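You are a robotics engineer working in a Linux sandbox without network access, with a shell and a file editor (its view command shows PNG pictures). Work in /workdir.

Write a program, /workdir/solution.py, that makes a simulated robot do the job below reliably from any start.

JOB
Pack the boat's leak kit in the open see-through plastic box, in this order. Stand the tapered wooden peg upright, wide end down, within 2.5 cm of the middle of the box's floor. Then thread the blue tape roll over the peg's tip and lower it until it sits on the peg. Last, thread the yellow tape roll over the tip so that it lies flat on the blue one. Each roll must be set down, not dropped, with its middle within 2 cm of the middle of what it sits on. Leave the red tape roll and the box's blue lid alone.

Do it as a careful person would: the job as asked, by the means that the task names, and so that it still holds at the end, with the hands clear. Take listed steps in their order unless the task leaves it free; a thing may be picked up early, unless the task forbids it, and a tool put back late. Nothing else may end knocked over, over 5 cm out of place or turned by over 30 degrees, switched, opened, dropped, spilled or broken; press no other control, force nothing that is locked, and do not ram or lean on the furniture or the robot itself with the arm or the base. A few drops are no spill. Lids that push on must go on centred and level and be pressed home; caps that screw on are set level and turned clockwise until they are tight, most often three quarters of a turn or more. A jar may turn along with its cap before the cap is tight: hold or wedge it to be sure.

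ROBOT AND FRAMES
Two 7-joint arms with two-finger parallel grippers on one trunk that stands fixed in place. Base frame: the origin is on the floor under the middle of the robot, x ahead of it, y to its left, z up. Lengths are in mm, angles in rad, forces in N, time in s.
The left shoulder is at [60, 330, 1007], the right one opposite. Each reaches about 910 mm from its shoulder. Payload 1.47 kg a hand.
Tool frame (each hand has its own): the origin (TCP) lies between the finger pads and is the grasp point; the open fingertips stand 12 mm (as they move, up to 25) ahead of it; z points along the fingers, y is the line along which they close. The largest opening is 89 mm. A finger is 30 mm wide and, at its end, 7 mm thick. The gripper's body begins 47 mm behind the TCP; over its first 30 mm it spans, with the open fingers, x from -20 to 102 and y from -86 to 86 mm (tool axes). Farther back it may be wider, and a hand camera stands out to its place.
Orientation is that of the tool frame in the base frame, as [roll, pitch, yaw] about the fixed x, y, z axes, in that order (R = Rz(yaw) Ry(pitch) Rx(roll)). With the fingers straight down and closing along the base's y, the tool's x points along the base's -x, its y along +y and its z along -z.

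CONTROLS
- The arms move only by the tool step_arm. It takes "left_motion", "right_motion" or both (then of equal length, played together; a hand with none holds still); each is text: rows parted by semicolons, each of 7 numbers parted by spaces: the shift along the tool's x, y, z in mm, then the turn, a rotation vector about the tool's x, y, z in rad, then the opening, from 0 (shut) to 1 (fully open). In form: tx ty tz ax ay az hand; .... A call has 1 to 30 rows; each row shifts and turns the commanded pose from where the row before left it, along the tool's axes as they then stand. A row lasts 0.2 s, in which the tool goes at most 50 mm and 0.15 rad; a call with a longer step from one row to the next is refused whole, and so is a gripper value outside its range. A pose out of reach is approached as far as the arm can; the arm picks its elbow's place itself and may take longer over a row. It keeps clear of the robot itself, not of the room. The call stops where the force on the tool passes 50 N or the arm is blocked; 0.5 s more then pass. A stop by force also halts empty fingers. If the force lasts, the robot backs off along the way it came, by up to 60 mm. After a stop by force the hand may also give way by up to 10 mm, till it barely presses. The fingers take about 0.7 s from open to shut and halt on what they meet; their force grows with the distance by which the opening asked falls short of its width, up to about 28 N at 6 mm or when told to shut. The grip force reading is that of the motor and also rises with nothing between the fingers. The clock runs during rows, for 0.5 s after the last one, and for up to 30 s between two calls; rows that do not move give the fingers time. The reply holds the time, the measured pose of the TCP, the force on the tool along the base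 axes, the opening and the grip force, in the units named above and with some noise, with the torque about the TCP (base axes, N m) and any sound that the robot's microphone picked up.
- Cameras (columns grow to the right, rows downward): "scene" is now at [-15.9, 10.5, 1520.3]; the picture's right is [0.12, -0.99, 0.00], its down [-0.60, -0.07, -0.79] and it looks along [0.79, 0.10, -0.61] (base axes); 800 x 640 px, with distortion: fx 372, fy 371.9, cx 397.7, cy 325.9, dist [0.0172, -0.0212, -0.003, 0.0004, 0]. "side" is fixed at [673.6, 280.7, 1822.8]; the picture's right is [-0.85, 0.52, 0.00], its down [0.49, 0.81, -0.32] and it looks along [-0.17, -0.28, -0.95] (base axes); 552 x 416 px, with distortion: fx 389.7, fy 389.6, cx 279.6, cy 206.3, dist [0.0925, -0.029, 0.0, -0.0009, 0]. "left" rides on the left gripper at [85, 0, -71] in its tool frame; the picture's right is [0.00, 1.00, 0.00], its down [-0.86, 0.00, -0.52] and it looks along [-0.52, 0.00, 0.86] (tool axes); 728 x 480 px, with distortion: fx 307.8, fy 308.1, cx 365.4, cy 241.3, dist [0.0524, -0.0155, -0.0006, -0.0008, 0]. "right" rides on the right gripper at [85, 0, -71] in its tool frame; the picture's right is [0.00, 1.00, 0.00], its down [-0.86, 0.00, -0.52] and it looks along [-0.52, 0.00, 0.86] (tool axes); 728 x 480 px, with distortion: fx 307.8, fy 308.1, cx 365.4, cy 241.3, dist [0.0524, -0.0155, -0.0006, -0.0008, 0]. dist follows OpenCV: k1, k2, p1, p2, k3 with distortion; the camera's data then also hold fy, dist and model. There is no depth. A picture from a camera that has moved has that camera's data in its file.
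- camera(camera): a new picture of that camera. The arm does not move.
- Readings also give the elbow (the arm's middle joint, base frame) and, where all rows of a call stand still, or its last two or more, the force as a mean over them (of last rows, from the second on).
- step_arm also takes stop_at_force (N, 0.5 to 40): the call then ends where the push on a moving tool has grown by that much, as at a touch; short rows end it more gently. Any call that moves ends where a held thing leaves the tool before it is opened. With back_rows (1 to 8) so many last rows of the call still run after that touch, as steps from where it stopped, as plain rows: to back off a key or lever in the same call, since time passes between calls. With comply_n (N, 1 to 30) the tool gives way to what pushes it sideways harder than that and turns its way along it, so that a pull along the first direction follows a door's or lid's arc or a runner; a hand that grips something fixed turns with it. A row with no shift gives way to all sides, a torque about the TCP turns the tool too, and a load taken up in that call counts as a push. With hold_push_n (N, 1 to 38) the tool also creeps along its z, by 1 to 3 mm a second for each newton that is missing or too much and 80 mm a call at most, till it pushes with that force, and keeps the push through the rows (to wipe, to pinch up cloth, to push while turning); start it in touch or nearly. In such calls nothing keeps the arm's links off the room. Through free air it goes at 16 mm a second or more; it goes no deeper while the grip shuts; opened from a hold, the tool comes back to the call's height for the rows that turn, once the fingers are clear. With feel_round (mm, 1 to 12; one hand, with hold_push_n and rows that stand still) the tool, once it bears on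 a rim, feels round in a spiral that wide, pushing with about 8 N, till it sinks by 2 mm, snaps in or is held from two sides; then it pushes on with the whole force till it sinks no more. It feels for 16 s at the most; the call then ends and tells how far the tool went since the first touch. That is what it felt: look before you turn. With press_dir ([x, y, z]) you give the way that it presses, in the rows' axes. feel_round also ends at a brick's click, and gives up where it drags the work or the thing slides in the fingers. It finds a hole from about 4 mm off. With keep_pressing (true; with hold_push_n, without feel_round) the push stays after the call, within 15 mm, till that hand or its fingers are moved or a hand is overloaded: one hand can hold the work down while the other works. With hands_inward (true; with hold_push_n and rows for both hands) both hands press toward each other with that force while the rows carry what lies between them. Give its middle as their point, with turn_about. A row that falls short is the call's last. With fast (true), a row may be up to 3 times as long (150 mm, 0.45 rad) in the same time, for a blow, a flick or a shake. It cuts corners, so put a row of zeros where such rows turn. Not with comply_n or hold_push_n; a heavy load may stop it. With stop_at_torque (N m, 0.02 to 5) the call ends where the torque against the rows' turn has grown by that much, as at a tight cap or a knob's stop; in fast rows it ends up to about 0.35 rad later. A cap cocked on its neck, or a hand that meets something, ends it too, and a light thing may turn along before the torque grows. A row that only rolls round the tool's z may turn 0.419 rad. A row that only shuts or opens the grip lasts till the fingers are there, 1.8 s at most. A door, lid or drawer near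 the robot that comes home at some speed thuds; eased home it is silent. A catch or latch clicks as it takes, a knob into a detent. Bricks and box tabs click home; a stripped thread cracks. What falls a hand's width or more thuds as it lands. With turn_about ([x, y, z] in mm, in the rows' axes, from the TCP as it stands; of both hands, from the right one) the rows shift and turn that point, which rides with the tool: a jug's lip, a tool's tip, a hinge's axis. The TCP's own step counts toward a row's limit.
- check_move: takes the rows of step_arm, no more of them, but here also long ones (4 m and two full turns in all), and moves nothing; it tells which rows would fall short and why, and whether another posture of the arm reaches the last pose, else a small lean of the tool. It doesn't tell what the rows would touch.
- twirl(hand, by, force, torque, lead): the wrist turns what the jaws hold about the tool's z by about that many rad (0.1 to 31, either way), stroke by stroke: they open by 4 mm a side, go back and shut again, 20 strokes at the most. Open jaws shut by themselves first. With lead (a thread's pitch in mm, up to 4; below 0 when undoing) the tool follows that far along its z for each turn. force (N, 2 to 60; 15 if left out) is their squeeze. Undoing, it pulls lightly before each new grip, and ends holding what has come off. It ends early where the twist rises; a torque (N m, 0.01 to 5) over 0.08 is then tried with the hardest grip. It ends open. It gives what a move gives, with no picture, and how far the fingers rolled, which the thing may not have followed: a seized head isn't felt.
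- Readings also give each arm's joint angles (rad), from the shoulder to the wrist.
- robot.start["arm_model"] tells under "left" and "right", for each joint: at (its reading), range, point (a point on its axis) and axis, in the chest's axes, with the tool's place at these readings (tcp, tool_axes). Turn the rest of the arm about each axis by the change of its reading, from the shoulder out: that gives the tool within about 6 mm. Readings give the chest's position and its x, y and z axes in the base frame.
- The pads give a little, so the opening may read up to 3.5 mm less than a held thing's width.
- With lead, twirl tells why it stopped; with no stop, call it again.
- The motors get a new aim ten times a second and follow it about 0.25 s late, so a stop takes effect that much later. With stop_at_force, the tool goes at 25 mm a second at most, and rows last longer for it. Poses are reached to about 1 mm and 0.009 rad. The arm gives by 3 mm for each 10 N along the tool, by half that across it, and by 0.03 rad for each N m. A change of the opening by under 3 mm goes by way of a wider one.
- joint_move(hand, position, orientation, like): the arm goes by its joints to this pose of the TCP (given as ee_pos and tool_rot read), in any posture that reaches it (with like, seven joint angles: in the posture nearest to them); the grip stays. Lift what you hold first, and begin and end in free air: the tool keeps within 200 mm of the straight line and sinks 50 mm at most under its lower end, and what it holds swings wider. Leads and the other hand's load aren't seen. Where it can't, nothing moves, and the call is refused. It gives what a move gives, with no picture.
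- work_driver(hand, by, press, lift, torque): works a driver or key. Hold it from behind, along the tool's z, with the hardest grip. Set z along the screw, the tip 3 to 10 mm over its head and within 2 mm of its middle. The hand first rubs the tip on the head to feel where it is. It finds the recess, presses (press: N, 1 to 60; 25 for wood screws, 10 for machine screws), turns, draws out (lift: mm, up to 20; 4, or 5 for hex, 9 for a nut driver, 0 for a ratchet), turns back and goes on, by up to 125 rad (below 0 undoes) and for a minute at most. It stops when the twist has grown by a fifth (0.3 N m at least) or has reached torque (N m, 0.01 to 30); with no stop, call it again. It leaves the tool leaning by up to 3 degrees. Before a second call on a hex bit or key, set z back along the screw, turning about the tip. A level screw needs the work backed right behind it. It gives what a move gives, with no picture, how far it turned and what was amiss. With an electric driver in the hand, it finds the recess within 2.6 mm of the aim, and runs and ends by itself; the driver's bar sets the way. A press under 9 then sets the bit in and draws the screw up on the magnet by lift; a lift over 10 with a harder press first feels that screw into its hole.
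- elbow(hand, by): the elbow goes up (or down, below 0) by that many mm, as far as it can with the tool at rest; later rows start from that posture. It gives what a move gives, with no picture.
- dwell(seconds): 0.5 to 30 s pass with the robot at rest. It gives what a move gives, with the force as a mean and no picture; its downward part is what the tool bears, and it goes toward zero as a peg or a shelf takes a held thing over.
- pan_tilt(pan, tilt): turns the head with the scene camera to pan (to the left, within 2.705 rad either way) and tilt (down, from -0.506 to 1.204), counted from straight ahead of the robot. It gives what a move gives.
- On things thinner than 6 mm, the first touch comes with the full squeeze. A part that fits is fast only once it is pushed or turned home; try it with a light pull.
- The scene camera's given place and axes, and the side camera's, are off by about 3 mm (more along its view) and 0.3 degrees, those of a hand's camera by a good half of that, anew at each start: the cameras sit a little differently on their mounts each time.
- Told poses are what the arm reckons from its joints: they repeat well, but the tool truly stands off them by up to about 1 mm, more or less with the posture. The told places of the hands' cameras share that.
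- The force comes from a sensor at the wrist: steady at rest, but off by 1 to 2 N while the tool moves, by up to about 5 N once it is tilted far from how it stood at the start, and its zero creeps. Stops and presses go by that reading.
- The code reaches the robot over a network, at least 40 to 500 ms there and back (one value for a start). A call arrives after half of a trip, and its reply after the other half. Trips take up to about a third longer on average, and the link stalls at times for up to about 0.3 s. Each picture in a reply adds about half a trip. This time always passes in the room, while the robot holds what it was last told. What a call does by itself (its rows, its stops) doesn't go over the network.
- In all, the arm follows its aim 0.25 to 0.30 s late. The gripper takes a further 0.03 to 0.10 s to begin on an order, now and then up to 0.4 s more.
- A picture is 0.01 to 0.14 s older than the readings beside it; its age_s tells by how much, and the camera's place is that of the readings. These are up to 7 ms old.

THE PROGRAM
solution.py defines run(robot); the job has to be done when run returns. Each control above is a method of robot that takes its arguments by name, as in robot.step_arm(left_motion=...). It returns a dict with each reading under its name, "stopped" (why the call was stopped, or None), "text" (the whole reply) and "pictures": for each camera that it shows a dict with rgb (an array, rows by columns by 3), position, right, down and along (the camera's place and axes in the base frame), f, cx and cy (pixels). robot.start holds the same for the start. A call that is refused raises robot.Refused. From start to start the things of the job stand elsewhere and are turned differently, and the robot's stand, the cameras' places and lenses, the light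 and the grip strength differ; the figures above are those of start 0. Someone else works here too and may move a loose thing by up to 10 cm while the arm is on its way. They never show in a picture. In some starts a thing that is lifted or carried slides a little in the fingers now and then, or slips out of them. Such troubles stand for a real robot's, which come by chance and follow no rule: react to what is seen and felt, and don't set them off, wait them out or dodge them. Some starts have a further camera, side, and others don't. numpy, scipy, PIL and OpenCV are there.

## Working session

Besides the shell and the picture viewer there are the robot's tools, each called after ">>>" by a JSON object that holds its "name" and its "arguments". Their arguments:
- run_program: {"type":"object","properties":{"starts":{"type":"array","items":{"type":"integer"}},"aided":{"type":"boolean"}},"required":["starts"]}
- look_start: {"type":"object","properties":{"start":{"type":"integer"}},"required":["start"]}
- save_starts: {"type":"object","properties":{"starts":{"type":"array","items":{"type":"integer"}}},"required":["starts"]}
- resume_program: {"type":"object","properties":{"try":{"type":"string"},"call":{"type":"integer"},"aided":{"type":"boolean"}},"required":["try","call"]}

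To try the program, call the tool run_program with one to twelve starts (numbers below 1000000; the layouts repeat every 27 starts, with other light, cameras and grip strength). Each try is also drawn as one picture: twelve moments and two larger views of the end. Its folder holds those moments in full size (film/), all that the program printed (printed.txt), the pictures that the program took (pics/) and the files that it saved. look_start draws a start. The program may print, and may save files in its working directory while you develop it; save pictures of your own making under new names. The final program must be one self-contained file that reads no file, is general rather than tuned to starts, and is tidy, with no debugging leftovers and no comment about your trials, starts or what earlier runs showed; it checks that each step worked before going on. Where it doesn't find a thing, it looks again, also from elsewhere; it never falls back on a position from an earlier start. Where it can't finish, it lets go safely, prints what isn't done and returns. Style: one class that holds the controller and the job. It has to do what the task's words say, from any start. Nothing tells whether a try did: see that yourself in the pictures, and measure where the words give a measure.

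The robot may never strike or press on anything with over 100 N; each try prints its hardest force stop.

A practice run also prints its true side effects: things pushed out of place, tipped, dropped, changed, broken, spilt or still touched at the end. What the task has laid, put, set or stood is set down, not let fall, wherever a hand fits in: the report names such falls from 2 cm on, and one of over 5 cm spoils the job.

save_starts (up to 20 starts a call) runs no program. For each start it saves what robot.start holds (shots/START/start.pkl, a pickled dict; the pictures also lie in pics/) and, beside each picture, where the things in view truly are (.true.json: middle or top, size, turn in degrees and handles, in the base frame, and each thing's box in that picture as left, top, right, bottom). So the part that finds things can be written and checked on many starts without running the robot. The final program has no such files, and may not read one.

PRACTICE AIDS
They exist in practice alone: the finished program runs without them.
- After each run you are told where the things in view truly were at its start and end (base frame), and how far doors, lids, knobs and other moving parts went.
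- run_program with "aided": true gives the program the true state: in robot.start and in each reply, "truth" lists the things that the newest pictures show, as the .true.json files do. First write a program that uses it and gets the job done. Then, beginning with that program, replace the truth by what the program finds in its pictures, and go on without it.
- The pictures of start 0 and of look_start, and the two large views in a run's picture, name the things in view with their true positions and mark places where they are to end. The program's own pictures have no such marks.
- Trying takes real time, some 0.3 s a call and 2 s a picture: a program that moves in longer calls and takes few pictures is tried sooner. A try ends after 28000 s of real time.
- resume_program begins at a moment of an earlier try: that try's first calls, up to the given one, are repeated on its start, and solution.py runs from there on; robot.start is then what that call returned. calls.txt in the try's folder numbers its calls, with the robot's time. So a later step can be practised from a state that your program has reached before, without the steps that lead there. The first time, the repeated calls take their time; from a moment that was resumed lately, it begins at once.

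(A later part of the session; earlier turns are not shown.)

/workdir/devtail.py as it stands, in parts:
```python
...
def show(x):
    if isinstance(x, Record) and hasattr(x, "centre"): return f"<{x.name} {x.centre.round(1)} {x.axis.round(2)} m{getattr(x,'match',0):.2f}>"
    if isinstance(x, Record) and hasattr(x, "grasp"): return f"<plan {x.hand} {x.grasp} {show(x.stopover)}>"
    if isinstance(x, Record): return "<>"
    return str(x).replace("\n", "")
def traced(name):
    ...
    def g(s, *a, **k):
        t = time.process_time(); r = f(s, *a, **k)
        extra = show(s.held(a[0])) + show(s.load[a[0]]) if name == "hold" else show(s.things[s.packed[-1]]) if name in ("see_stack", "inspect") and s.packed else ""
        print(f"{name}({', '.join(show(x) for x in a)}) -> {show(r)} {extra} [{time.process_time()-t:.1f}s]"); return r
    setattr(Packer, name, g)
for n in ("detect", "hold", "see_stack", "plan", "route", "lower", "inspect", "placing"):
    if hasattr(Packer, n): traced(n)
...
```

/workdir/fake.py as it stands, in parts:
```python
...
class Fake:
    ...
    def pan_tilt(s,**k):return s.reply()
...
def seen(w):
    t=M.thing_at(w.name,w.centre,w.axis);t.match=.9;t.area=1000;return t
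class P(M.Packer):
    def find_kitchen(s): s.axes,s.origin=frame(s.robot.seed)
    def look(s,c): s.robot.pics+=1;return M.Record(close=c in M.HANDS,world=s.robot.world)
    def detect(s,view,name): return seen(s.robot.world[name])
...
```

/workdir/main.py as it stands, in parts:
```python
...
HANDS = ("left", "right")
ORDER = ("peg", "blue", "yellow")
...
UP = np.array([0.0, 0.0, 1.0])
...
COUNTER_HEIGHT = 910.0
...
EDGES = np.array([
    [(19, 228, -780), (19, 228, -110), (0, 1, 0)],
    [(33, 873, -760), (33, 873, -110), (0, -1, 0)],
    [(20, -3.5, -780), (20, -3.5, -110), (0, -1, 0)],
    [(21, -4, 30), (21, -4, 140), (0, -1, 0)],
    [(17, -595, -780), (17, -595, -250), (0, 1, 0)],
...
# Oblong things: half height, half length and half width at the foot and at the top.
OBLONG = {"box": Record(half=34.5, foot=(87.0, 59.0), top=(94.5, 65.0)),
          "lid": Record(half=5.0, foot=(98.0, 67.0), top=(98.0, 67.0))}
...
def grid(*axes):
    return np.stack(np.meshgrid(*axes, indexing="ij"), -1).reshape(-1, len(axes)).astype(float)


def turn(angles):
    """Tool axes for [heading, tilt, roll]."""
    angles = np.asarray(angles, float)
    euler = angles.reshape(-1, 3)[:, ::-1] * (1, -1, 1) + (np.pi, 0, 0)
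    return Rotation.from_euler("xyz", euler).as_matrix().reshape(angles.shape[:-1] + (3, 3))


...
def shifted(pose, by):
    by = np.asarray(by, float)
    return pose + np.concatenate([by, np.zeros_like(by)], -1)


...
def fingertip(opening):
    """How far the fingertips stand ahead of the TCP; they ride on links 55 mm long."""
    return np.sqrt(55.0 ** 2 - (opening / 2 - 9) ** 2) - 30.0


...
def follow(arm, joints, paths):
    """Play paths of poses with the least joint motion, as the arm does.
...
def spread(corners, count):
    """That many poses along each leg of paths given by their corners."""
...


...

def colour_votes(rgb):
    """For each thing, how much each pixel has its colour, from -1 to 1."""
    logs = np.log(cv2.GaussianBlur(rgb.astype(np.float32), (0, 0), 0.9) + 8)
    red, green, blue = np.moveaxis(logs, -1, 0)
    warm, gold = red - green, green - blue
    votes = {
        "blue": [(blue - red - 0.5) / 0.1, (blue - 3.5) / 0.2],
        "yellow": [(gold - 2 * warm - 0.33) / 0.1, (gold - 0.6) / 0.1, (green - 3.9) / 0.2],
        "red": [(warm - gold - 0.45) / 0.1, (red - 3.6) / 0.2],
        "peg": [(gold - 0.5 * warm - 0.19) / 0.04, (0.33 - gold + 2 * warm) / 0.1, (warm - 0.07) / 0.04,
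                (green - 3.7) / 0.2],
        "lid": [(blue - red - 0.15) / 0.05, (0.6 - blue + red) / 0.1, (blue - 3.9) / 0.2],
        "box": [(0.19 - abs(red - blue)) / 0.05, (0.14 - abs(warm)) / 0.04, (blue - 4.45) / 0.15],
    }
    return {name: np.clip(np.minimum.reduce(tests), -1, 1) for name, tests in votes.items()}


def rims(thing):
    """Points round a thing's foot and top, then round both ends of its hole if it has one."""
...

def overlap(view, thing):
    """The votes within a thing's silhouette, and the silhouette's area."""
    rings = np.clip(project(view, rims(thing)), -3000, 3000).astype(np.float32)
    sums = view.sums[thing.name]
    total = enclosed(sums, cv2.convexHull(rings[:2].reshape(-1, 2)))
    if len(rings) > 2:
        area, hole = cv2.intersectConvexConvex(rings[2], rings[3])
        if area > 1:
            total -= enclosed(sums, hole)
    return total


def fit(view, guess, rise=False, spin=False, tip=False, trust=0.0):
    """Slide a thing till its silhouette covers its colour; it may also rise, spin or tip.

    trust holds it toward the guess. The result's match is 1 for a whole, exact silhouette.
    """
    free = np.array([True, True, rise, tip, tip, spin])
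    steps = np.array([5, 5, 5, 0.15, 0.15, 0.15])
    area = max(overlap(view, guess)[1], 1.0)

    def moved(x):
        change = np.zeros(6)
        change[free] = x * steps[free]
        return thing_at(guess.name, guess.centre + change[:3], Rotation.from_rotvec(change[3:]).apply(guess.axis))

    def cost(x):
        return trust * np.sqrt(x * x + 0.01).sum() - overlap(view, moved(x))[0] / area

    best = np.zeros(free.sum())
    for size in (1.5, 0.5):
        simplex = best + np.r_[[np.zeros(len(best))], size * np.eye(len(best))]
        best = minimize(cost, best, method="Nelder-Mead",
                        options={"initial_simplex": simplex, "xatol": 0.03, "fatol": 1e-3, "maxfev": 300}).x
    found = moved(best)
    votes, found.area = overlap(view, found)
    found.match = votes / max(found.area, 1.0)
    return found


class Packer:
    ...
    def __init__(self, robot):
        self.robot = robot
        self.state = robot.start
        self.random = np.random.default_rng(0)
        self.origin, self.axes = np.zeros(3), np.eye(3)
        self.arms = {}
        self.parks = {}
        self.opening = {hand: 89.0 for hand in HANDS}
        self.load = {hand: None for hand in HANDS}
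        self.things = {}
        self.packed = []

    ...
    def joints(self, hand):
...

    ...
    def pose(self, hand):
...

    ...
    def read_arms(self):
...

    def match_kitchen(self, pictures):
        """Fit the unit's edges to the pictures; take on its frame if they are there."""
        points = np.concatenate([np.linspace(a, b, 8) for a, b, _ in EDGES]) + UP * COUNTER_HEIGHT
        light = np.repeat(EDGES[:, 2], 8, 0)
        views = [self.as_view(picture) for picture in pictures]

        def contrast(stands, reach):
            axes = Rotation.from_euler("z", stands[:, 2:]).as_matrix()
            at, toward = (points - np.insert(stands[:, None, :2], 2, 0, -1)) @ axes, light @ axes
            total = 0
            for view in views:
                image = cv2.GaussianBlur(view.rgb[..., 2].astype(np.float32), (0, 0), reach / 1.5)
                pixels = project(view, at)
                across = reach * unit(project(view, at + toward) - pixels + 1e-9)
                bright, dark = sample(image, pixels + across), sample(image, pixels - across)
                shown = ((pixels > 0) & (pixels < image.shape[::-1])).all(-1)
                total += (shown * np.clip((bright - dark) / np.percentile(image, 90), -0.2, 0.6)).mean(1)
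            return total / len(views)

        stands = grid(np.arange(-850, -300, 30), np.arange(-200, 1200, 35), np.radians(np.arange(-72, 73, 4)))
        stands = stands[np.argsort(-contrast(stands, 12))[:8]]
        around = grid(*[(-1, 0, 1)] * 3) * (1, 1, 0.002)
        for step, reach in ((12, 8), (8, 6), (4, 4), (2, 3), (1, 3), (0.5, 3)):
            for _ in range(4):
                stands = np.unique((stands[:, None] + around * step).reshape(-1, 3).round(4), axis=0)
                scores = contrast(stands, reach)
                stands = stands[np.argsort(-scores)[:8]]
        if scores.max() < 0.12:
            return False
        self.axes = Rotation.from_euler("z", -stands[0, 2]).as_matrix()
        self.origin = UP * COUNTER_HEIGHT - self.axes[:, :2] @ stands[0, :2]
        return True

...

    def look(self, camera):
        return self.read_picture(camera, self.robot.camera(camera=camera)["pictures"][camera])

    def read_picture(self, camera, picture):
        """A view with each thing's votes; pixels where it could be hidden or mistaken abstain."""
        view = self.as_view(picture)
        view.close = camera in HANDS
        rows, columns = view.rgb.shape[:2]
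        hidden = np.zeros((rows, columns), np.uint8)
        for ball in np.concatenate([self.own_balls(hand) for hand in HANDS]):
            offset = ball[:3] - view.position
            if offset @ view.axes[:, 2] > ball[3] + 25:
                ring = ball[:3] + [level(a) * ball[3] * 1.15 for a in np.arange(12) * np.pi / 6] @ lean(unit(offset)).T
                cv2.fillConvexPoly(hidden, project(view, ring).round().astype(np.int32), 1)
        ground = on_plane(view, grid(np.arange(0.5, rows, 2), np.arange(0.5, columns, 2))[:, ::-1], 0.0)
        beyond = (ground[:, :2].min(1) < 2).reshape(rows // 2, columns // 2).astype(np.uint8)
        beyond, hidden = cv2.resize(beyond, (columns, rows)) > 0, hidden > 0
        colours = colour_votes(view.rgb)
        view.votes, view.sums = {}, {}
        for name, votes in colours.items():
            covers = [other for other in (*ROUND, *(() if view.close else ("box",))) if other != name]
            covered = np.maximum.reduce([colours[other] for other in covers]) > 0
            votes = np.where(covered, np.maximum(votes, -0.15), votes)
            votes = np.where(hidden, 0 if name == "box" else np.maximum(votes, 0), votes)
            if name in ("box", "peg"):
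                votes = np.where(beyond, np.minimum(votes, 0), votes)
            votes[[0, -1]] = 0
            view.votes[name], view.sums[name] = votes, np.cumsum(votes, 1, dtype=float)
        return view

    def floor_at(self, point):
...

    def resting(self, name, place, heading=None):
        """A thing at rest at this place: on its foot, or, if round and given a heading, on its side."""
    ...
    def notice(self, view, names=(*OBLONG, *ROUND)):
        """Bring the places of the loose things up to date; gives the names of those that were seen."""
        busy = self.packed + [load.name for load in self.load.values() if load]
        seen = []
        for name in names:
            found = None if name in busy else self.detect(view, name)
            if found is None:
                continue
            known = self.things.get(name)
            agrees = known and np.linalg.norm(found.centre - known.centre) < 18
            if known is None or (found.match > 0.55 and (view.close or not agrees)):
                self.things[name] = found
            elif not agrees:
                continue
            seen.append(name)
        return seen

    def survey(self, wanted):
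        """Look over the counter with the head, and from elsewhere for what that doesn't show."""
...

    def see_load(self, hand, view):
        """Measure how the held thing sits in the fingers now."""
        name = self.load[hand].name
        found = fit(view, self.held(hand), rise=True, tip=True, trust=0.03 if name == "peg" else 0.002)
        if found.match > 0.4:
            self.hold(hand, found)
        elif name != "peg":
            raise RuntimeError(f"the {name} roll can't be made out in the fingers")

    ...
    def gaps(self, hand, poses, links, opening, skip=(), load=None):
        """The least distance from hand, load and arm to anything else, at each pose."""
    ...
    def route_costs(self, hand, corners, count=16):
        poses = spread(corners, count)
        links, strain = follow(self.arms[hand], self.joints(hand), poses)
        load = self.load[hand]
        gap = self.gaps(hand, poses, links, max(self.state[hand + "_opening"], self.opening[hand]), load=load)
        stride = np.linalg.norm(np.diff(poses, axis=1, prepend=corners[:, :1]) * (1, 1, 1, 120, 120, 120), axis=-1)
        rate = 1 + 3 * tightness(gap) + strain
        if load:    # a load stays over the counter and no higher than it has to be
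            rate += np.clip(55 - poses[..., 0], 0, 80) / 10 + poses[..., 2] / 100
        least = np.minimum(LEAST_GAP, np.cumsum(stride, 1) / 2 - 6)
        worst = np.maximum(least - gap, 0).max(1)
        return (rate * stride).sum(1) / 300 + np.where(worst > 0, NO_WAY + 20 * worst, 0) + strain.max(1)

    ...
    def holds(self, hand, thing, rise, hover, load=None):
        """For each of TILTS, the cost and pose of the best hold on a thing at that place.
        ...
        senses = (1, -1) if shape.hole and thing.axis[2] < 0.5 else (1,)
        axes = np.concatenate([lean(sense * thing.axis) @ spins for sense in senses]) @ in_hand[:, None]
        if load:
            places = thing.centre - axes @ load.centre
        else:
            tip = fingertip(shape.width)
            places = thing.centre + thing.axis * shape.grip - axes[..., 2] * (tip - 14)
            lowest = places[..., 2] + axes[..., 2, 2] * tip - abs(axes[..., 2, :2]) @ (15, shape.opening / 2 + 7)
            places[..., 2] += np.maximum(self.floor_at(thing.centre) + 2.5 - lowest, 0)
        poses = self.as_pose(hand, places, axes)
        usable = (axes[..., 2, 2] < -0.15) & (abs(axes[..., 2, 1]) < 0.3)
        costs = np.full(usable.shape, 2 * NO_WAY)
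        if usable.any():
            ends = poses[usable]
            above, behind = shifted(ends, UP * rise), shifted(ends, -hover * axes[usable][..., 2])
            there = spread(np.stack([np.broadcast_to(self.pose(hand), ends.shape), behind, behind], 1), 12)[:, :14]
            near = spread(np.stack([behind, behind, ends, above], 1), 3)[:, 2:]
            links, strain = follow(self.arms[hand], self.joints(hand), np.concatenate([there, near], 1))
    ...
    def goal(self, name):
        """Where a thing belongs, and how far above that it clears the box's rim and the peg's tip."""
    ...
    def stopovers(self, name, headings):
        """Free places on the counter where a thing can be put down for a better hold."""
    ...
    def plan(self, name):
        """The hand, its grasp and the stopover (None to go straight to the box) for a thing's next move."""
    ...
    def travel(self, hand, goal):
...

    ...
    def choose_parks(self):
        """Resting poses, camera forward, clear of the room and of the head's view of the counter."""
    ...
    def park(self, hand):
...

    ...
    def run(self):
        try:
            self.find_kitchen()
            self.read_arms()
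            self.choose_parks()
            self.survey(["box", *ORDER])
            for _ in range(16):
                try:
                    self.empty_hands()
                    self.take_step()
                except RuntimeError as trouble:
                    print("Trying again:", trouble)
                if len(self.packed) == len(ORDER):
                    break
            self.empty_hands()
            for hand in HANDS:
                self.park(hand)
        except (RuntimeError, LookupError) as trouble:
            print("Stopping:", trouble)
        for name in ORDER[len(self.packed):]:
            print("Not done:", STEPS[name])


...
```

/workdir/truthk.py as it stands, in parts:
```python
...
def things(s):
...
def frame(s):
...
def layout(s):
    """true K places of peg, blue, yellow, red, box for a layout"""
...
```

View /workdir/viz/a.png

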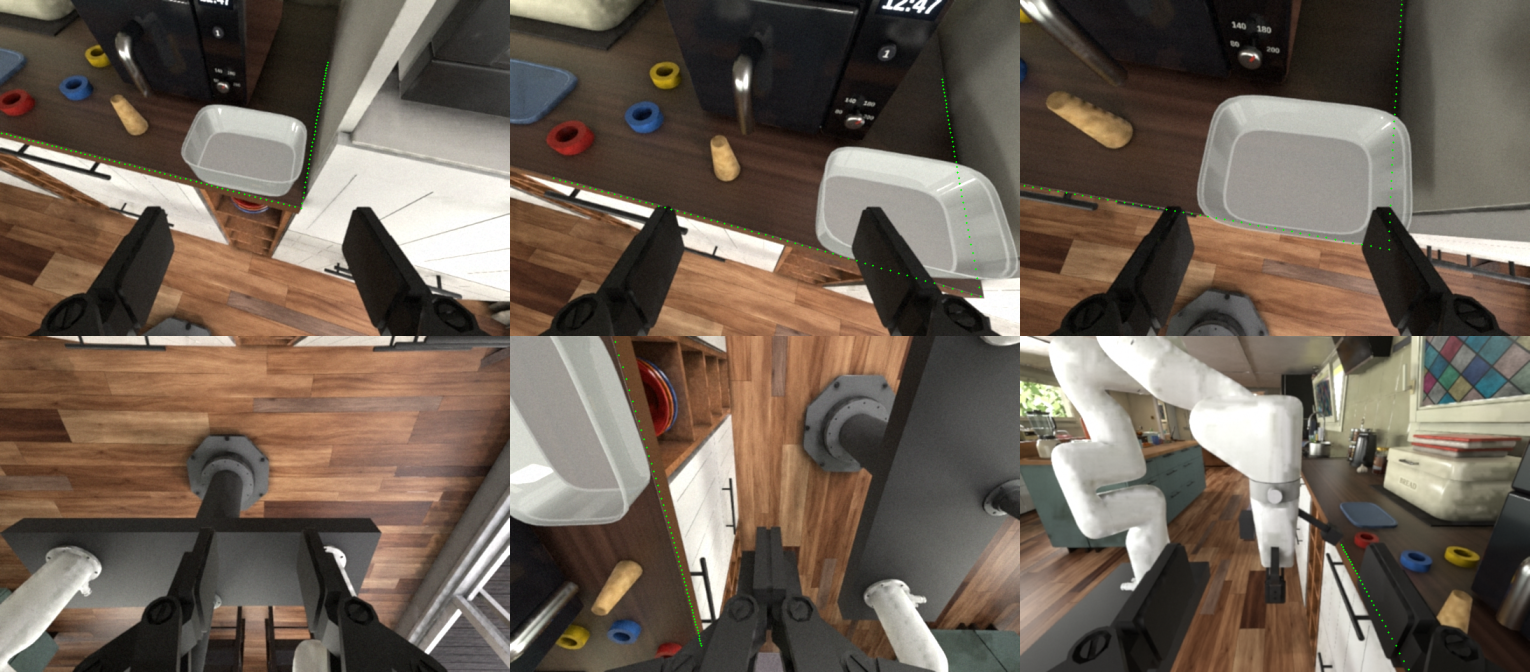

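```bash
cd /workdir && export OMP_NUM_THREADS=1; cat > dbg.py <<'EOF'
from fake import *
def setup(seed):
    r=Fake(seed);p=P(r);r.p=p;l=layout(seed);r.held={};r.log=[]
    r.world={n:p.resting(n,l[n]) for n in M.ROUND}
    r.world['box']=p.resting('box',l['box'],l['box'][2]);r.world['lid']=p.resting('lid',l['lid'],np.pi/2)
    p.find_kitchen();p.read_arms();p.choose_parks();p.survey(['box','peg']);return p
def table(p,thing,rise=M.LIFT,hover=M.HOVER):
    for h in M.HANDS:
        c,ps=p.holds(h,thing,rise,hover);print(' ',h,' '.join(f't{np.degrees(t):.0f}/h{np.degrees(q[3]):.0f}:{x:.1f}' for t,x,q in zip(M.TILTS,c,ps) if x<1000))
if __name__=='__main__':
    p=setup(18);print(p.parks,[a.points[0] for a in p.arms.values()]);table(p,p.things['peg']);table(p,*p.goal('peg'),0);print(p.plan('peg'))
    p=setup(21);print(p.parks,[a.points[0] for a in p.arms.values()]);p.things['peg']=p.goal('peg')[0];p.packed=['peg'];table(p,p.things['blue']);table(p,*p.goal('blue'),0);print([s.centre for s in p.stopovers('blue',[None])])
EOF
python dbg.py
```

```text
{'left': array([-184.83,  577.99,  226.9 ,    0.  ,    0.  ,    0.  ]), 'right': array([-189.83,  -26.44,  226.9 ,    0.17,    0.  ,    0.  ])} [array([-504.83,  577.99,   96.9 ]), array([-504.97,  -82.01,   96.9 ])]
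  left t-45/h-190:9.8 t-40/h-190:10.6 t40/h-10:5.3 t45/h-10:2.1 t50/h-10:3.4
  right t-45/h170:9.8 t-40/h170:8.2 t-35/h180:9.2 t-30/h180:8.1 t-25/h180:9.8 t-20/h180:11.6 t20/h-0:5.1 t25/h-0:3.7 t30/h0:2.4 t35/h0:2.0 t40/h-0:1.9 t45/h-10:2.1 t50/h-10:3.4
  left t-45/h-180:6.4 t-40/h-180:5.5 t-35/h-180:5.0 t-30/h-180:4.9 t-25/h-170:4.7 t-20/h-180:4.9 t-15/h-190:5.5 t15/h-20:1.4 t20/h-20:1.0 t25/h-10:0.7 t30/h-10:0.4 t35/h0:0.4 t40/h0:0.8 t45/h0:1.6 t50/h-0:2.9 t55/h0:4.5
  right t-45/h180:6.8 t-40/h180:5.9 t-35/h170:5.3 t-30/h170:5.0 t-25/h160:4.9 t-20/h160:4.8 t-15/h-50:4.2 t-10/h-40:3.5 t-5/h-30:3.2 t0/h-20:3.2 t5/h40:2.5 t10/h30:1.9 t15/h10:1.4 t20/h10:1.0 t25/h-0:0.6 t30/h-0:0.4 t35/h0:0.3 t40/h-0:0.7 t45/h0:1.5 t50/h-0:2.8 t55/h-0:4.4
namespace(hand='right', grasp=array([167.88,  86.  ,  62.24,   0.  ,   0.61,  -0.  ]), later=array([   6.78,    5.91,    5.34,    5.04,    4.92,    4.76,    4.21,    3.5 ,    3.25,    3.17,    2.54,    1.91,    1.37,    0.95,    0.65,    0.38,    0.33,    0.72,    1.55,    2.78,    4.37,
       1006.15, 1009.34, 1012.85, 1018.53, 1023.41]), stopover=None)
{'left': array([111.  , 879.06, 227.1 ,  -0.35,   0.  ,   0.  ]), 'right': array([-355.51,  412.18,  227.1 ,   -0.35,    0.  ,    0.  ])} [array([-189.71,  988.5 ,   97.1 ]), array([-656.21,  521.63,   97.1 ])]
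  left t-45/h-180:4.1 t-40/h-180:4.1 t-35/h-180:4.1 t-30/h-180:4.1 t-25/h-180:4.1 t-20/h-190:5.3 t-15/h-230:7.3 t-10/h-230:9.6 t10/h-50:4.1 t15/h-60:4.5 t20/h-60:4.6 t25/h-60:4.7 t30/h-60:4.5 t35/h-60:4.0 t40/h-50:1.9 t45/h-30:0.4 t50/h-30:0.2 t55/h-30:0.3 t60/h-20:0.7 t65/h-10:1.4 t70/h-10:2.4 t75/h-10:3.7 t80/h-10:6.0
  right t-45/h-170:5.3 t-40/h-170:5.3 t-35/h-170:5.3 t-30/h-170:5.3 t-25/h-170:5.2 t-20/h-160:5.8 t-15/h150:9.1 t20/h-60:6.5 t25/h-60:4.8 t30/h-60:4.7 t35/h-60:4.1 t40/h-50:2.0 t45/h-20:0.3 t50/h-10:0.0 t55/h-10:0.2 t60/h-10:0.5 t65/h-10:1.1 t70/h-10:2.1 t75/h-10:3.4 t80/h-0:5.7
  left 
  right 
[array([ 60., 440.,   9.]), array([ 60., 280.,   9.]), array([ 60., 360.,   9.]), array([ 85., 520.,   9.])]
```

```bash
cd /workdir && export OMP_NUM_THREADS=1; cat > dbg2.py <<'EOF'
from dbg import *
p=setup(21);print(p.robot.start['arm_model']['right']);table(p,*p.goal('peg'),0);p.things['peg']=p.goal('peg')[0];p.packed=['peg']
g,rise=p.goal('blue');print(g,rise)
for t in range(25,70,5):
    out=''
    for h in range(-100,31,10):
        ang=np.radians([h,t,0]);ax=M.turn(ang);e=np.r_[g.centre-ax[:,2]*(M.fingertip(53)-14),ang]
        path=M.spread(np.array([[p.pose('right'),M.shifted(e,M.UP*rise),M.shifted(e,M.UP*rise),e,e]]),12)
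        links,strain=M.follow(p.arms['right'],p.joints('right'),path)
        gap=p.gaps('right',path[:,23:],links[:,23:],70,['peg','blue']).min()
        out+=f' {gap:3.0f}/{min(strain[0,23:].max(),99):4.1f}'
    print(t,out)
EOF
python dbg2.py
```

```text
{'at': [0.75067, -0.24801, 0.0754, 1.71775, 0.01885, 1.67098, -2.31535], 'range': [[-3.05433, 3.05433], [-2.02458, 2.05949], [-3.05433, 3.05433], [-0.05236, 3.15905], [-3.05433, 3.05433], [-1.65806, 3.10669], [-3.05433, 3.05433]], 'point': [[60.0, -330.0, 0.0], [60.0, -330.0, 0.0], [7.4, -379.1, 284.0], [41.8, -341.6, 296.9], [266.5, -95.8, 408.3], [266.5, -95.8, 408.3], [318.1, -39.9, 311.3]], 'axis': [[0.0, 0.0, 1.0], [-0.6822, 0.7312, 0.0], [-0.1795, -0.1675, 0.9694], [-0.7336, 0.6793, -0.0185], [0.6746, 0.7313, 0.1003], [-0.735, 0.678, 0.0002], [0.0, 0.0003, -1.0]], 'slides': [False, False, False, False, False, False, False], 'tcp': [318.1, -39.9, 161.5], 'tool_axes': [[-1.0, 0.0005, 0.0], [0.0005, 1.0, 0.0003], [0.0, 0.0003, -1.0]]}
  left 
  right t-45/h-190:9.4 t45/h-20:3.5 t50/h-0:3.4 t55/h-0:3.6
namespace(name='blue', centre=array([ 79.85, 107.98,  41.5 ]), axis=array([0., 0., 1.])) 62.49999999999999
25   -1/99.0   2/99.0  -1/99.0  -3/99.0  -3/99.0  -1/99.0   2/99.0   4/99.0   8/99.0  14/99.0 -32/99.0 -45/99.0 -56/99.0 -50/99.0
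30   -1/99.0   1/99.0  -1/99.0  -3/99.0  -4/99.0  -3/99.0   0/99.0   1/99.0   3/99.0  10/99.0 -19/99.0 -45/99.0 -69/99.0 -41/99.0
35   -2/99.0  -2/99.0  -2/99.0  -4/99.0  -5/99.0  -4/99.0  -2/99.0  -2/99.0  -1/99.0   5/99.0  11/99.0 -50/99.0 -38/99.0 -50/99.0
40   -6/99.0  -6/99.0  -6/99.0  -5/99.0  -6/99.0  -5/99.0  -5/ 1.8  -6/ 0.8  -5/ 1.4   1/99.0   6/99.0   1/99.0 -59/99.0 -37/99.0
45  -20/99.0  -9/99.0 -11/99.0  -7/99.0  -7/99.0  -7/ 0.2  -6/ 0.0  -9/ 0.0  -9/ 0.0  -2/ 0.0   0/99.0  -2/99.0  -9/99.0 -52/99.0
50  -35/99.0 -12/99.0 -21/99.0 -15/99.0 -16/ 0.4 -13/ 0.0  -5/ 0.0  -9/ 0.0 -13/ 0.0  -5/ 0.0  -5/ 0.1  -5/99.0 -13/99.0 -63/99.0
55  -45/99.0 -37/99.0 -32/99.0 -14/99.0 -16/ 0.0 -12/ 0.0 -11/ 0.0 -10/ 0.0 -13/ 0.0 -11/ 0.0 -11/ 0.0 -11/ 2.0 -13/99.0 -50/99.0
60  -43/99.0 -44/99.0 -30/99.0 -13/ 0.8 -16/ 0.0 -16/ 0.0 -15/ 0.0 -14/ 0.0 -15/ 0.0 -16/ 0.0 -16/ 0.0 -16/ 0.2 -15/99.0 -14/99.0
65  -46/99.0 -52/99.0 -17/99.0 -18/ 0.1 -22/ 0.0 -22/ 0.0 -19/ 0.0 -20/ 0.0 -22/ 0.0 -22/ 0.0 -20/ 0.0 -22/ 0.0 -22/99.0 -20/99.0
```

```bash
cd /workdir && cat > ed.py <<'EOF'
def edit(pairs,f='main.py'):
    s=open(f).read()
    for a,b in pairs:
        if isinstance(a,tuple):
            assert s.count(a[0])==1,a; i=s.index(a[0]); j=s.index(a[1],i); s=s[:i]+b+s[j:]
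        else:
            assert s.count(a)==1,(s.count(a),a); s=s.replace(a,b)
    open(f,'w').write(s)
    open('solution.py','w').write(open('main.py').read()+open('devtail.py').read())
EOF
python - <<'EOF'
from ed import edit
edit([
('''def colour_votes(rgb):
    """For each thing, how much each pixel has its colour, from -1 to 1."""''',
'''def colour_votes(rgb, shade):
    """For each thing, how much each pixel has its colour, from -1 to 1; shade lets the peg be darker."""'''),
("(green - 3.7) / 0.2],","(green + shade - 3.7) / 0.2],"),
("colours = colour_votes(view.rgb)","colours = colour_votes(view.rgb, 0.55 if view.close else 0.0)"),
('''def overlap(view, thing):
    """The votes within a thing's silhouette, and the silhouette's area."""''',
'''def overlap(view, thing, signed=True):
    """The votes within a thing's silhouette, and the silhouette's area."""'''),
("    sums = view.sums[thing.name]\n","    sums = (view.sums if signed else view.turnout)[thing.name]\n"),
('''    trust holds it toward the guess. The result's match is 1 for a whole, exact silhouette.
''','''    trust holds it toward the guess. The result's match is 1 for a whole, exact silhouette;
    its purity is 1 if all of the silhouette that can be seen has the right colour.
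'''),
('''    found.match = votes / max(found.area, 1.0)
''','''    found.match = votes / max(found.area, 1.0)
    found.purity = votes / max(overlap(view, found, signed=False)[0], 1.0)
'''),
("view.votes, view.sums = {}, {}","view.votes, view.sums, view.turnout = {}, {}, {}"),
('''            view.votes[name], view.sums[name] = votes, np.cumsum(votes, 1, dtype=float)
''','''            view.votes[name], view.sums[name] = votes, np.cumsum(votes, 1, dtype=float)
            view.turnout[name] = np.cumsum(abs(votes), 1, dtype=float)
'''),
('''    def match_kitchen(self, pictures):
        """Fit the unit's edges to the pictures; take on its frame if they are there."""
        points = np.concatenate([np.linspace(a, b, 8) for a, b, _ in EDGES]) + UP * COUNTER_HEIGHT
''','''    def match_kitchen(self, pictures, stands):
        """Fit the unit's edges to the pictures, and move the frame there if they are seen.

        The stands are guesses of the present frame's x, y and turn in the true one.
        """
        points = np.concatenate([np.linspace(a, b, 8) for a, b, _ in EDGES])
'''),
('''        stands = grid(np.arange(-850, -300, 30), np.arange(-200, 1200, 35), np.radians(np.arange(-72, 73, 4)))
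        stands = stands[np''','''        stands = stands[np'''),
(('''        self.axes = Rotation.from_euler("z", -stands[0, 2])''','''    def look(self'''),
'''        self.axes = self.axes @ Rotation.from_euler("z", -stands[0, 2]).as_matrix()
        self.origin = self.origin - self.axes[:, :2] @ stands[0, :2]
        self.read_arms()
        return True

    def find_kitchen(self):
        cameras = ("scene",) + HANDS
        stands = grid(np.arange(-850, -300, 30), np.arange(-200, 1200, 35), np.radians(np.arange(-72, 73, 4)))
        if self.match_kitchen([self.robot.start["pictures"][camera] for camera in cameras], stands):
            return
        for pan in (0.0, 0.7, -0.7):
            self.state = self.robot.pan_tilt(pan=pan, tilt=0.85)
            if self.match_kitchen([self.picture(camera) for camera in cameras], stands):
                return
        raise RuntimeError("the counter is not in sight")

    def picture(self, camera):
        return self.robot.camera(camera=camera)["pictures"][camera]

'''),
('''self.read_picture(camera, self.robot.camera(camera=camera)["pictures"][camera])''','''self.read_picture(camera, self.picture(camera))'''),
("self.origin, self.axes = np.zeros(3), np.eye(3)","self.origin, self.axes = UP * COUNTER_HEIGHT, np.eye(3)"),
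(('''        for name in names:
            found = None if name in busy''','''    def see_load'''),
'''        for name in [name for name in names if name not in busy]:
            found, known = self.detect(view, name), self.things.get(name)
            if known:
                again = fit(view, known, spin=known.axis[2] < 0.5, trust=0.002)
                found = found if found and found.match > again.match + 0.05 else again
            if found is None or (known and (found.match < 0.25 or found.purity < 0.7)):
                continue
            if known is None or view.close or np.linalg.norm(found.centre - known.centre) > 18:
                self.things[name] = found
            seen.append(name)
        return seen

    def peer(self, hand, x, y, heading):
        """Bring a hand's camera to look down on the counter from about there; tells whether it could."""
        for tilt in (0.9, 0.65, 0.4):
            try:
                self.travel(hand, np.array([x, y, 210, heading, tilt, 0.0]))
                return True
            except RuntimeError:
                continue
        return False

    def get_bearings(self):
        """Find the kitchen and the things from afar, then measure the tight corner from close by."""
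        self.find_kitchen()
        self.choose_parks()
        self.survey([])
        if self.peer("right", -90, 110, 0.1):
            picture = self.picture("right")
            self.match_kitchen([picture], np.zeros((1, 3)))
            self.notice(self.read_picture("right", picture))

    def survey(self, wanted):
        """Look over the counter with the head, and from elsewhere for what that doesn't show."""
        def missing():
            return [name for name in wanted if name not in self.things]

        for hand in HANDS:
            self.park(hand)
        toward = self.origin + self.axes @ (120, 380, 0) - self.robot.start["pictures"]["scene"]["position"]
        self.state = self.robot.pan_tilt(pan=float(np.arctan2(toward[1], toward[0])),
                                         tilt=float(np.arctan2(-toward[2], np.hypot(*toward[:2]))))
        self.notice(self.look("scene"))
        if missing() and "side" in self.robot.start["pictures"]:
            self.notice(self.look("side"))
        for x, y, heading in ((-20, 100, 0.0), (-40, 330, 0.0), (60, 580, -0.3), (60, 850, 0.0)):
            for hand in HANDS if y > 400 else HANDS[::-1]:
                if missing() and self.peer(hand, x, y, heading):
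                    self.notice(self.look(hand))
                    self.park(hand)
                    break
        if missing():
            raise LookupError("not found: " + ", ".join(missing()))

'''),
('''max(self.state[hand + "_opening"], self.opening[hand]), load=load)''','''self.opening[hand] or self.state[hand + "_opening"], load=load)'''),
('''            places[..., 2] += np.maximum(self.floor_at(thing.centre) + 2.5 - lowest, 0)
''','''            places[..., 2] += np.maximum(rims(thing)[..., 2].min() + 2.5 - lowest, 0)
'''),
('''            self.find_kitchen()
            self.read_arms()
            self.choose_parks()
            self.survey(["box", *ORDER])
''','''            self.get_bearings()
'''),
('''Record(half=34.5, foot=(87.0, 59.0), top=(94.5, 65.0))''','''Record(half=34.0, foot=(85.0, 57.0), top=(94.0, 64.5))'''),
])
edit([("s.axes,s.origin=frame(s.robot.seed)","s.axes,s.origin=frame(s.robot.seed);s.read_arms()\n    def match_kitchen(s,*a):pass\n    def picture(s,c):pass"),("def look(s,c):","def read_picture(s,c,p):"),("t.match=.9;","t.match=t.purity=.9;")],'fake.py')
edit([('''show(s.things[s.packed[-1]]) if name in''','''f"{s.origin} {s.axes[1,0]:.4f}" if name == "match_kitchen" else show(s.things[s.packed[-1]]) if name in'''),('("detect", ','("match_kitchen", "detect", '),('''    if isinstance(x, Record): return "<>"''','''    if isinstance(x, Record) or len(str(x)) > 300 or "..." in str(x): return "<>"'''),("m{getattr(x,'match',0):.2f}>","m{getattr(x,'match',0):.2f} p{getattr(x,'purity',0):.2f}>")],'devtail.py')
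EOF
export OMP_NUM_THREADS=1; python fake.py 18 8 & python fake.py 21 10; wait
```

```text
21 OK cpu 13 sim 132 calls 61 pics 24 L pick peg h-80 t45 put [ 60. 460.  37.] h-60 t45; R pick peg h-4 t45 put [ 80. 108.  41.] h-20 t45; R pick blue h-10 t50 put [ 80. 108.  41.] h-0 t50; R pick yellow h-0 t50 put [ 80. 108.  59.] h-0 t50;
10 OK cpu 21 sim 164 calls 75 pics 28 R pick peg h30 t40 put [78. 63. 41.] h-90 t40; L pick blue h-10 t45 put [ 60. 260.   9.] h-40 t45; R pick blue h30 t35 put [78. 63. 41.] h-80 t35; L pick yellow h-10 t45 put [ 60. 260.   9.] h-40 t45; R pick yellow h-4 t40 put [78. 63. 59.] h-80 t40;
Trying again: the left arm has no clear way
Trying again: the hand has no room to set the blue down
Trying again: the left arm has no clear way
Trying again: the left arm has no clear way
Trying again: no hand has room to take the blue to the box
Trying again: no hand has room to take the blue to the box
Trying again: no hand has room to take the blue to the box
Trying again: no hand has room to take the blue to the box
Trying again: no hand has room to take the blue to the box
Trying again: no hand has room to take the blue to the box
Trying again: no hand has room to take the blue to the box
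Trying again: no hand has room to take the blue to the box
Trying again: no hand has room to take the blue to the box
Trying again: no hand has room to take the blue to the box
Trying again: no hand has room to take the blue to the box
Stopping: the left arm has no clear way
Not done: seat the blue roll on the peg
Not done: lay the yellow roll on the blue one
18 FAIL cpu 59 sim 104 calls 58 pics 21 R pick peg h-10 t45 put [ 57. 148.  41.] h0 t45; L pick blue h-50 t55 put [ 60. 420.   9.] h-20 t55; L pick blue h-24 t30 put [ 60. 420.   9.] h-20 t30; L pick blue h-29 t45 put [ 60. 300.   9.] h-40 t45;
8 OK cpu 10 sim 107 calls 46 pics 21 R pick peg h-40 t25 put [ 70. 179.  41.] h-0 t25; R pick blue h-10 t25 put [ 70. 179.  41.] h10 t25; R pick yellow h70 t30 put [ 70. 179.  59.] h-10 t30;
```

>>> {"name": "run_program", "arguments": {"starts": [7], "aided": true}}

```text
start 7: the program ran to its end; ended at 276 s after 140 calls; force stops 0; side effects: none; picture: runs/006_start7/film.png
truly, at the start (base frame, mm): softwood bung middle [636.0, -10.0, 947.0], turned 56.0 degrees; blue box top [630.0, -240.0, 914.0], turned 102.0 degrees; insulating tape roll middle [637.0, 80.0, 919.0], turned 64.0 degrees; insulating tape roll middle [673.0, 159.0, 919.0], turned 9.0 degrees; food box middle [630.0, -240.0, 944.0], turned 102.0 degrees; upper basket key middle [736.0, -165.0, 1180.0], slid to -0.0 (shut 0.0, open 3.0); lower basket key middle [736.0, -165.0, 1070.0], slid to -0.0 (shut 0.0, open 3.0); insulating tape roll middle [630.0, 250.0, 919.0], turned -90.0 degrees; air fryer heat dial middle [724.0, -165.0, 985.0], turned to 140.0 degrees (shut 0.0, open 210.0)
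truly, at the end (base frame, mm): softwood bung middle [654.0, -246.0, 951.0], turned 35.0 degrees; blue box top [625.0, -252.0, 914.0], turned 105.0 degrees; insulating tape roll middle [653.0, -247.0, 962.0], turned 14.0 degrees; insulating tape roll middle [673.0, 159.0, 919.0], turned 9.0 degrees; food box middle [625.0, -252.0, 944.0], turned 105.0 degrees; insulating tape roll middle [630.0, 250.0, 919.0], turned -90.0 degrees; upper basket key middle [736.0, -165.0, 1180.0], slid to -0.0 (shut 0.0, open 3.0); lower basket key middle [736.0, -165.0, 1070.0], slid to -0.0 (shut 0.0, open 3.0); air fryer heat dial middle [724.0, -165.0, 985.0], turned to 140.0 degrees (shut 0.0, open 210.0); lid middle [700.0, 430.0, 915.0], turned -90.0 degrees; microwave door middle [658.0, -594.0, 1222.0], turned to 0.0 degrees (shut 0.0, open 100.0)
truly, parts that move: upper basket key slides from 0 (shut) to 3 (open) mm: -0 at the start, -0 to -0 on the way, -0 at the end; lower basket key slides from 0 (shut) to 3 (open) mm: -0 at the start, -0 to -0 on the way, -0 at the end; air fryer heat dial turns from 0 (shut) to 210 (open) degrees: 140 at the start, 140 to 140 on the way, 140 at the end; microwave door turns from 0 (shut) to 100 (open) degrees: 0 at the start, 0 to 0 on the way, 0 at the end; upper air fryer drawer slides from 0 (shut) to 220 (open) mm: 0 at the start, 0 to 0 on the way, 0 at the end; lower air fryer drawer slides from 0 (shut) to 220 (open) mm: 0 at the start, 0 to 0 on the way, 0 at the end; dry goods drawer slides from 0 (shut) to 450 (open) mm: 0 at the start, 0 to 0 on the way, 0 at the end; mug cupboard door turns from 0 (shut) to 100 (open) degrees: 0 at the start, 0 to 0 on the way, 0 at the end
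0.0s]
  #130 t260 r 5r [ 58.9 102.1 124.5] [11. 54. -2.] F[1.2, -1.4, -0.6] op53.5 g25.9   
  #131 camera right
hold(right, <blue [ 68.6 102.5 103. ] [-0.01 -0.    1.  ] m0.65 p0.67>) -> None <blue [ 68.6 102.5 103. ] [-0.01 -0.    1.  ] m0.00 p0.00><blue [-11.9   0.7  20.3] [ 0.8   0.02 -0.59] m0.00 p0.00> [0.0s]
  #132 t261 r 2r [ 58.2 101.  116.7] [11. 54. -2.] F[0.5, -2.1, -2.3] op53.5 g25.9 3.5  
  #133 t266 r 19r [ 59.1 104.6  72. ] [12. 54. -2.] F[0.6, -1.5, 1.0] op53.5 g26.3 3.5 stopped in row 19 (right hand): the force on the tool changed by as much as was asked; the commanded pose now lies on the row's line, as far along as the tool got 
lower(right, [ 58.82 102.12  63.1    0.2    0.93  -0.03]) -> 9.098759525982267  [0.0s]
  #135 t269 r 3r [ 60.  103.9  72.2] [11. 54. -2.] F[1.2, -1.3, -0.3] op69.5 g0.0   
  #136 t271 r 6r [ 59.7 103.6 125.3] [11. 54. -2.] F[1.2, -1.4, -0.2] op69.5 g0.0   
  #137 camera right
detect(<>, box) -> <box [56.9 98.8 34. ] [-0.25  0.97  0.  ] m0.35 p0.84>  [0.1s]
Trying again: the blue is not seen in its place
route(right, [-191.66   68.    226.9     0.17    0.      0.  ]) -> [array([-191.66,   68.  ,  226.9 ,    0.17,    0.  ,    0.  ])]  [0.0s]
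  #138 t275 r 10r [-191.5   66.3  227.8] [10. -0.  0.] F[-0.2, 0.1, 0.6] op70.0 g0.1   
  #140 camera scene
detect(<>, box) -> <box [ 58.5 110.   34. ] [ 0.22 -0.98  0.  ] m0.70 p0.86>  [0.2s]
detect(<>, lid) -> <lid [140.6 792.    5. ] [-0.01  1.    0.  ] m0.27 p0.89>  [0.1s]
detect(<>, blue) -> <blue [136.7  95.2   9. ] [0. 0. 1.] m0.31 p0.38>  [0.2s]
detect(<>, yellow) -> <yellow [113.5 519.7   9. ] [0. 0. 1.] m0.80 p0.92>  [0.0s]
detect(<>, red) -> <red [ 68.9 610.5   9. ] [0. 0. 1.] m0.87 p0.98>  [0.1s]
Trying again: no hand has room to take the blue to the box
Trying again: no hand has room to take the blue to the box
Trying again: no hand has room to take the blue to the box
Trying again: no hand has room to take the blue to the box
Trying again: no hand has room to take the blue to the box
Trying again: no hand has room to take the blue to the box
Trying again: no hand has room to take the blue to the box
Trying again: no hand has room to take the blue to the box
Trying again: no hand has room to take the blue to the box
Trying again: no hand has room to take the blue to the box
Trying again: no hand has room to take the blue to the box
Not done: seat the blue roll on the peg
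Not done: lay the yellow roll on the blue one
frame [ 568.42 -351.92  910.  ] [1.   0.01 0.  ]
```

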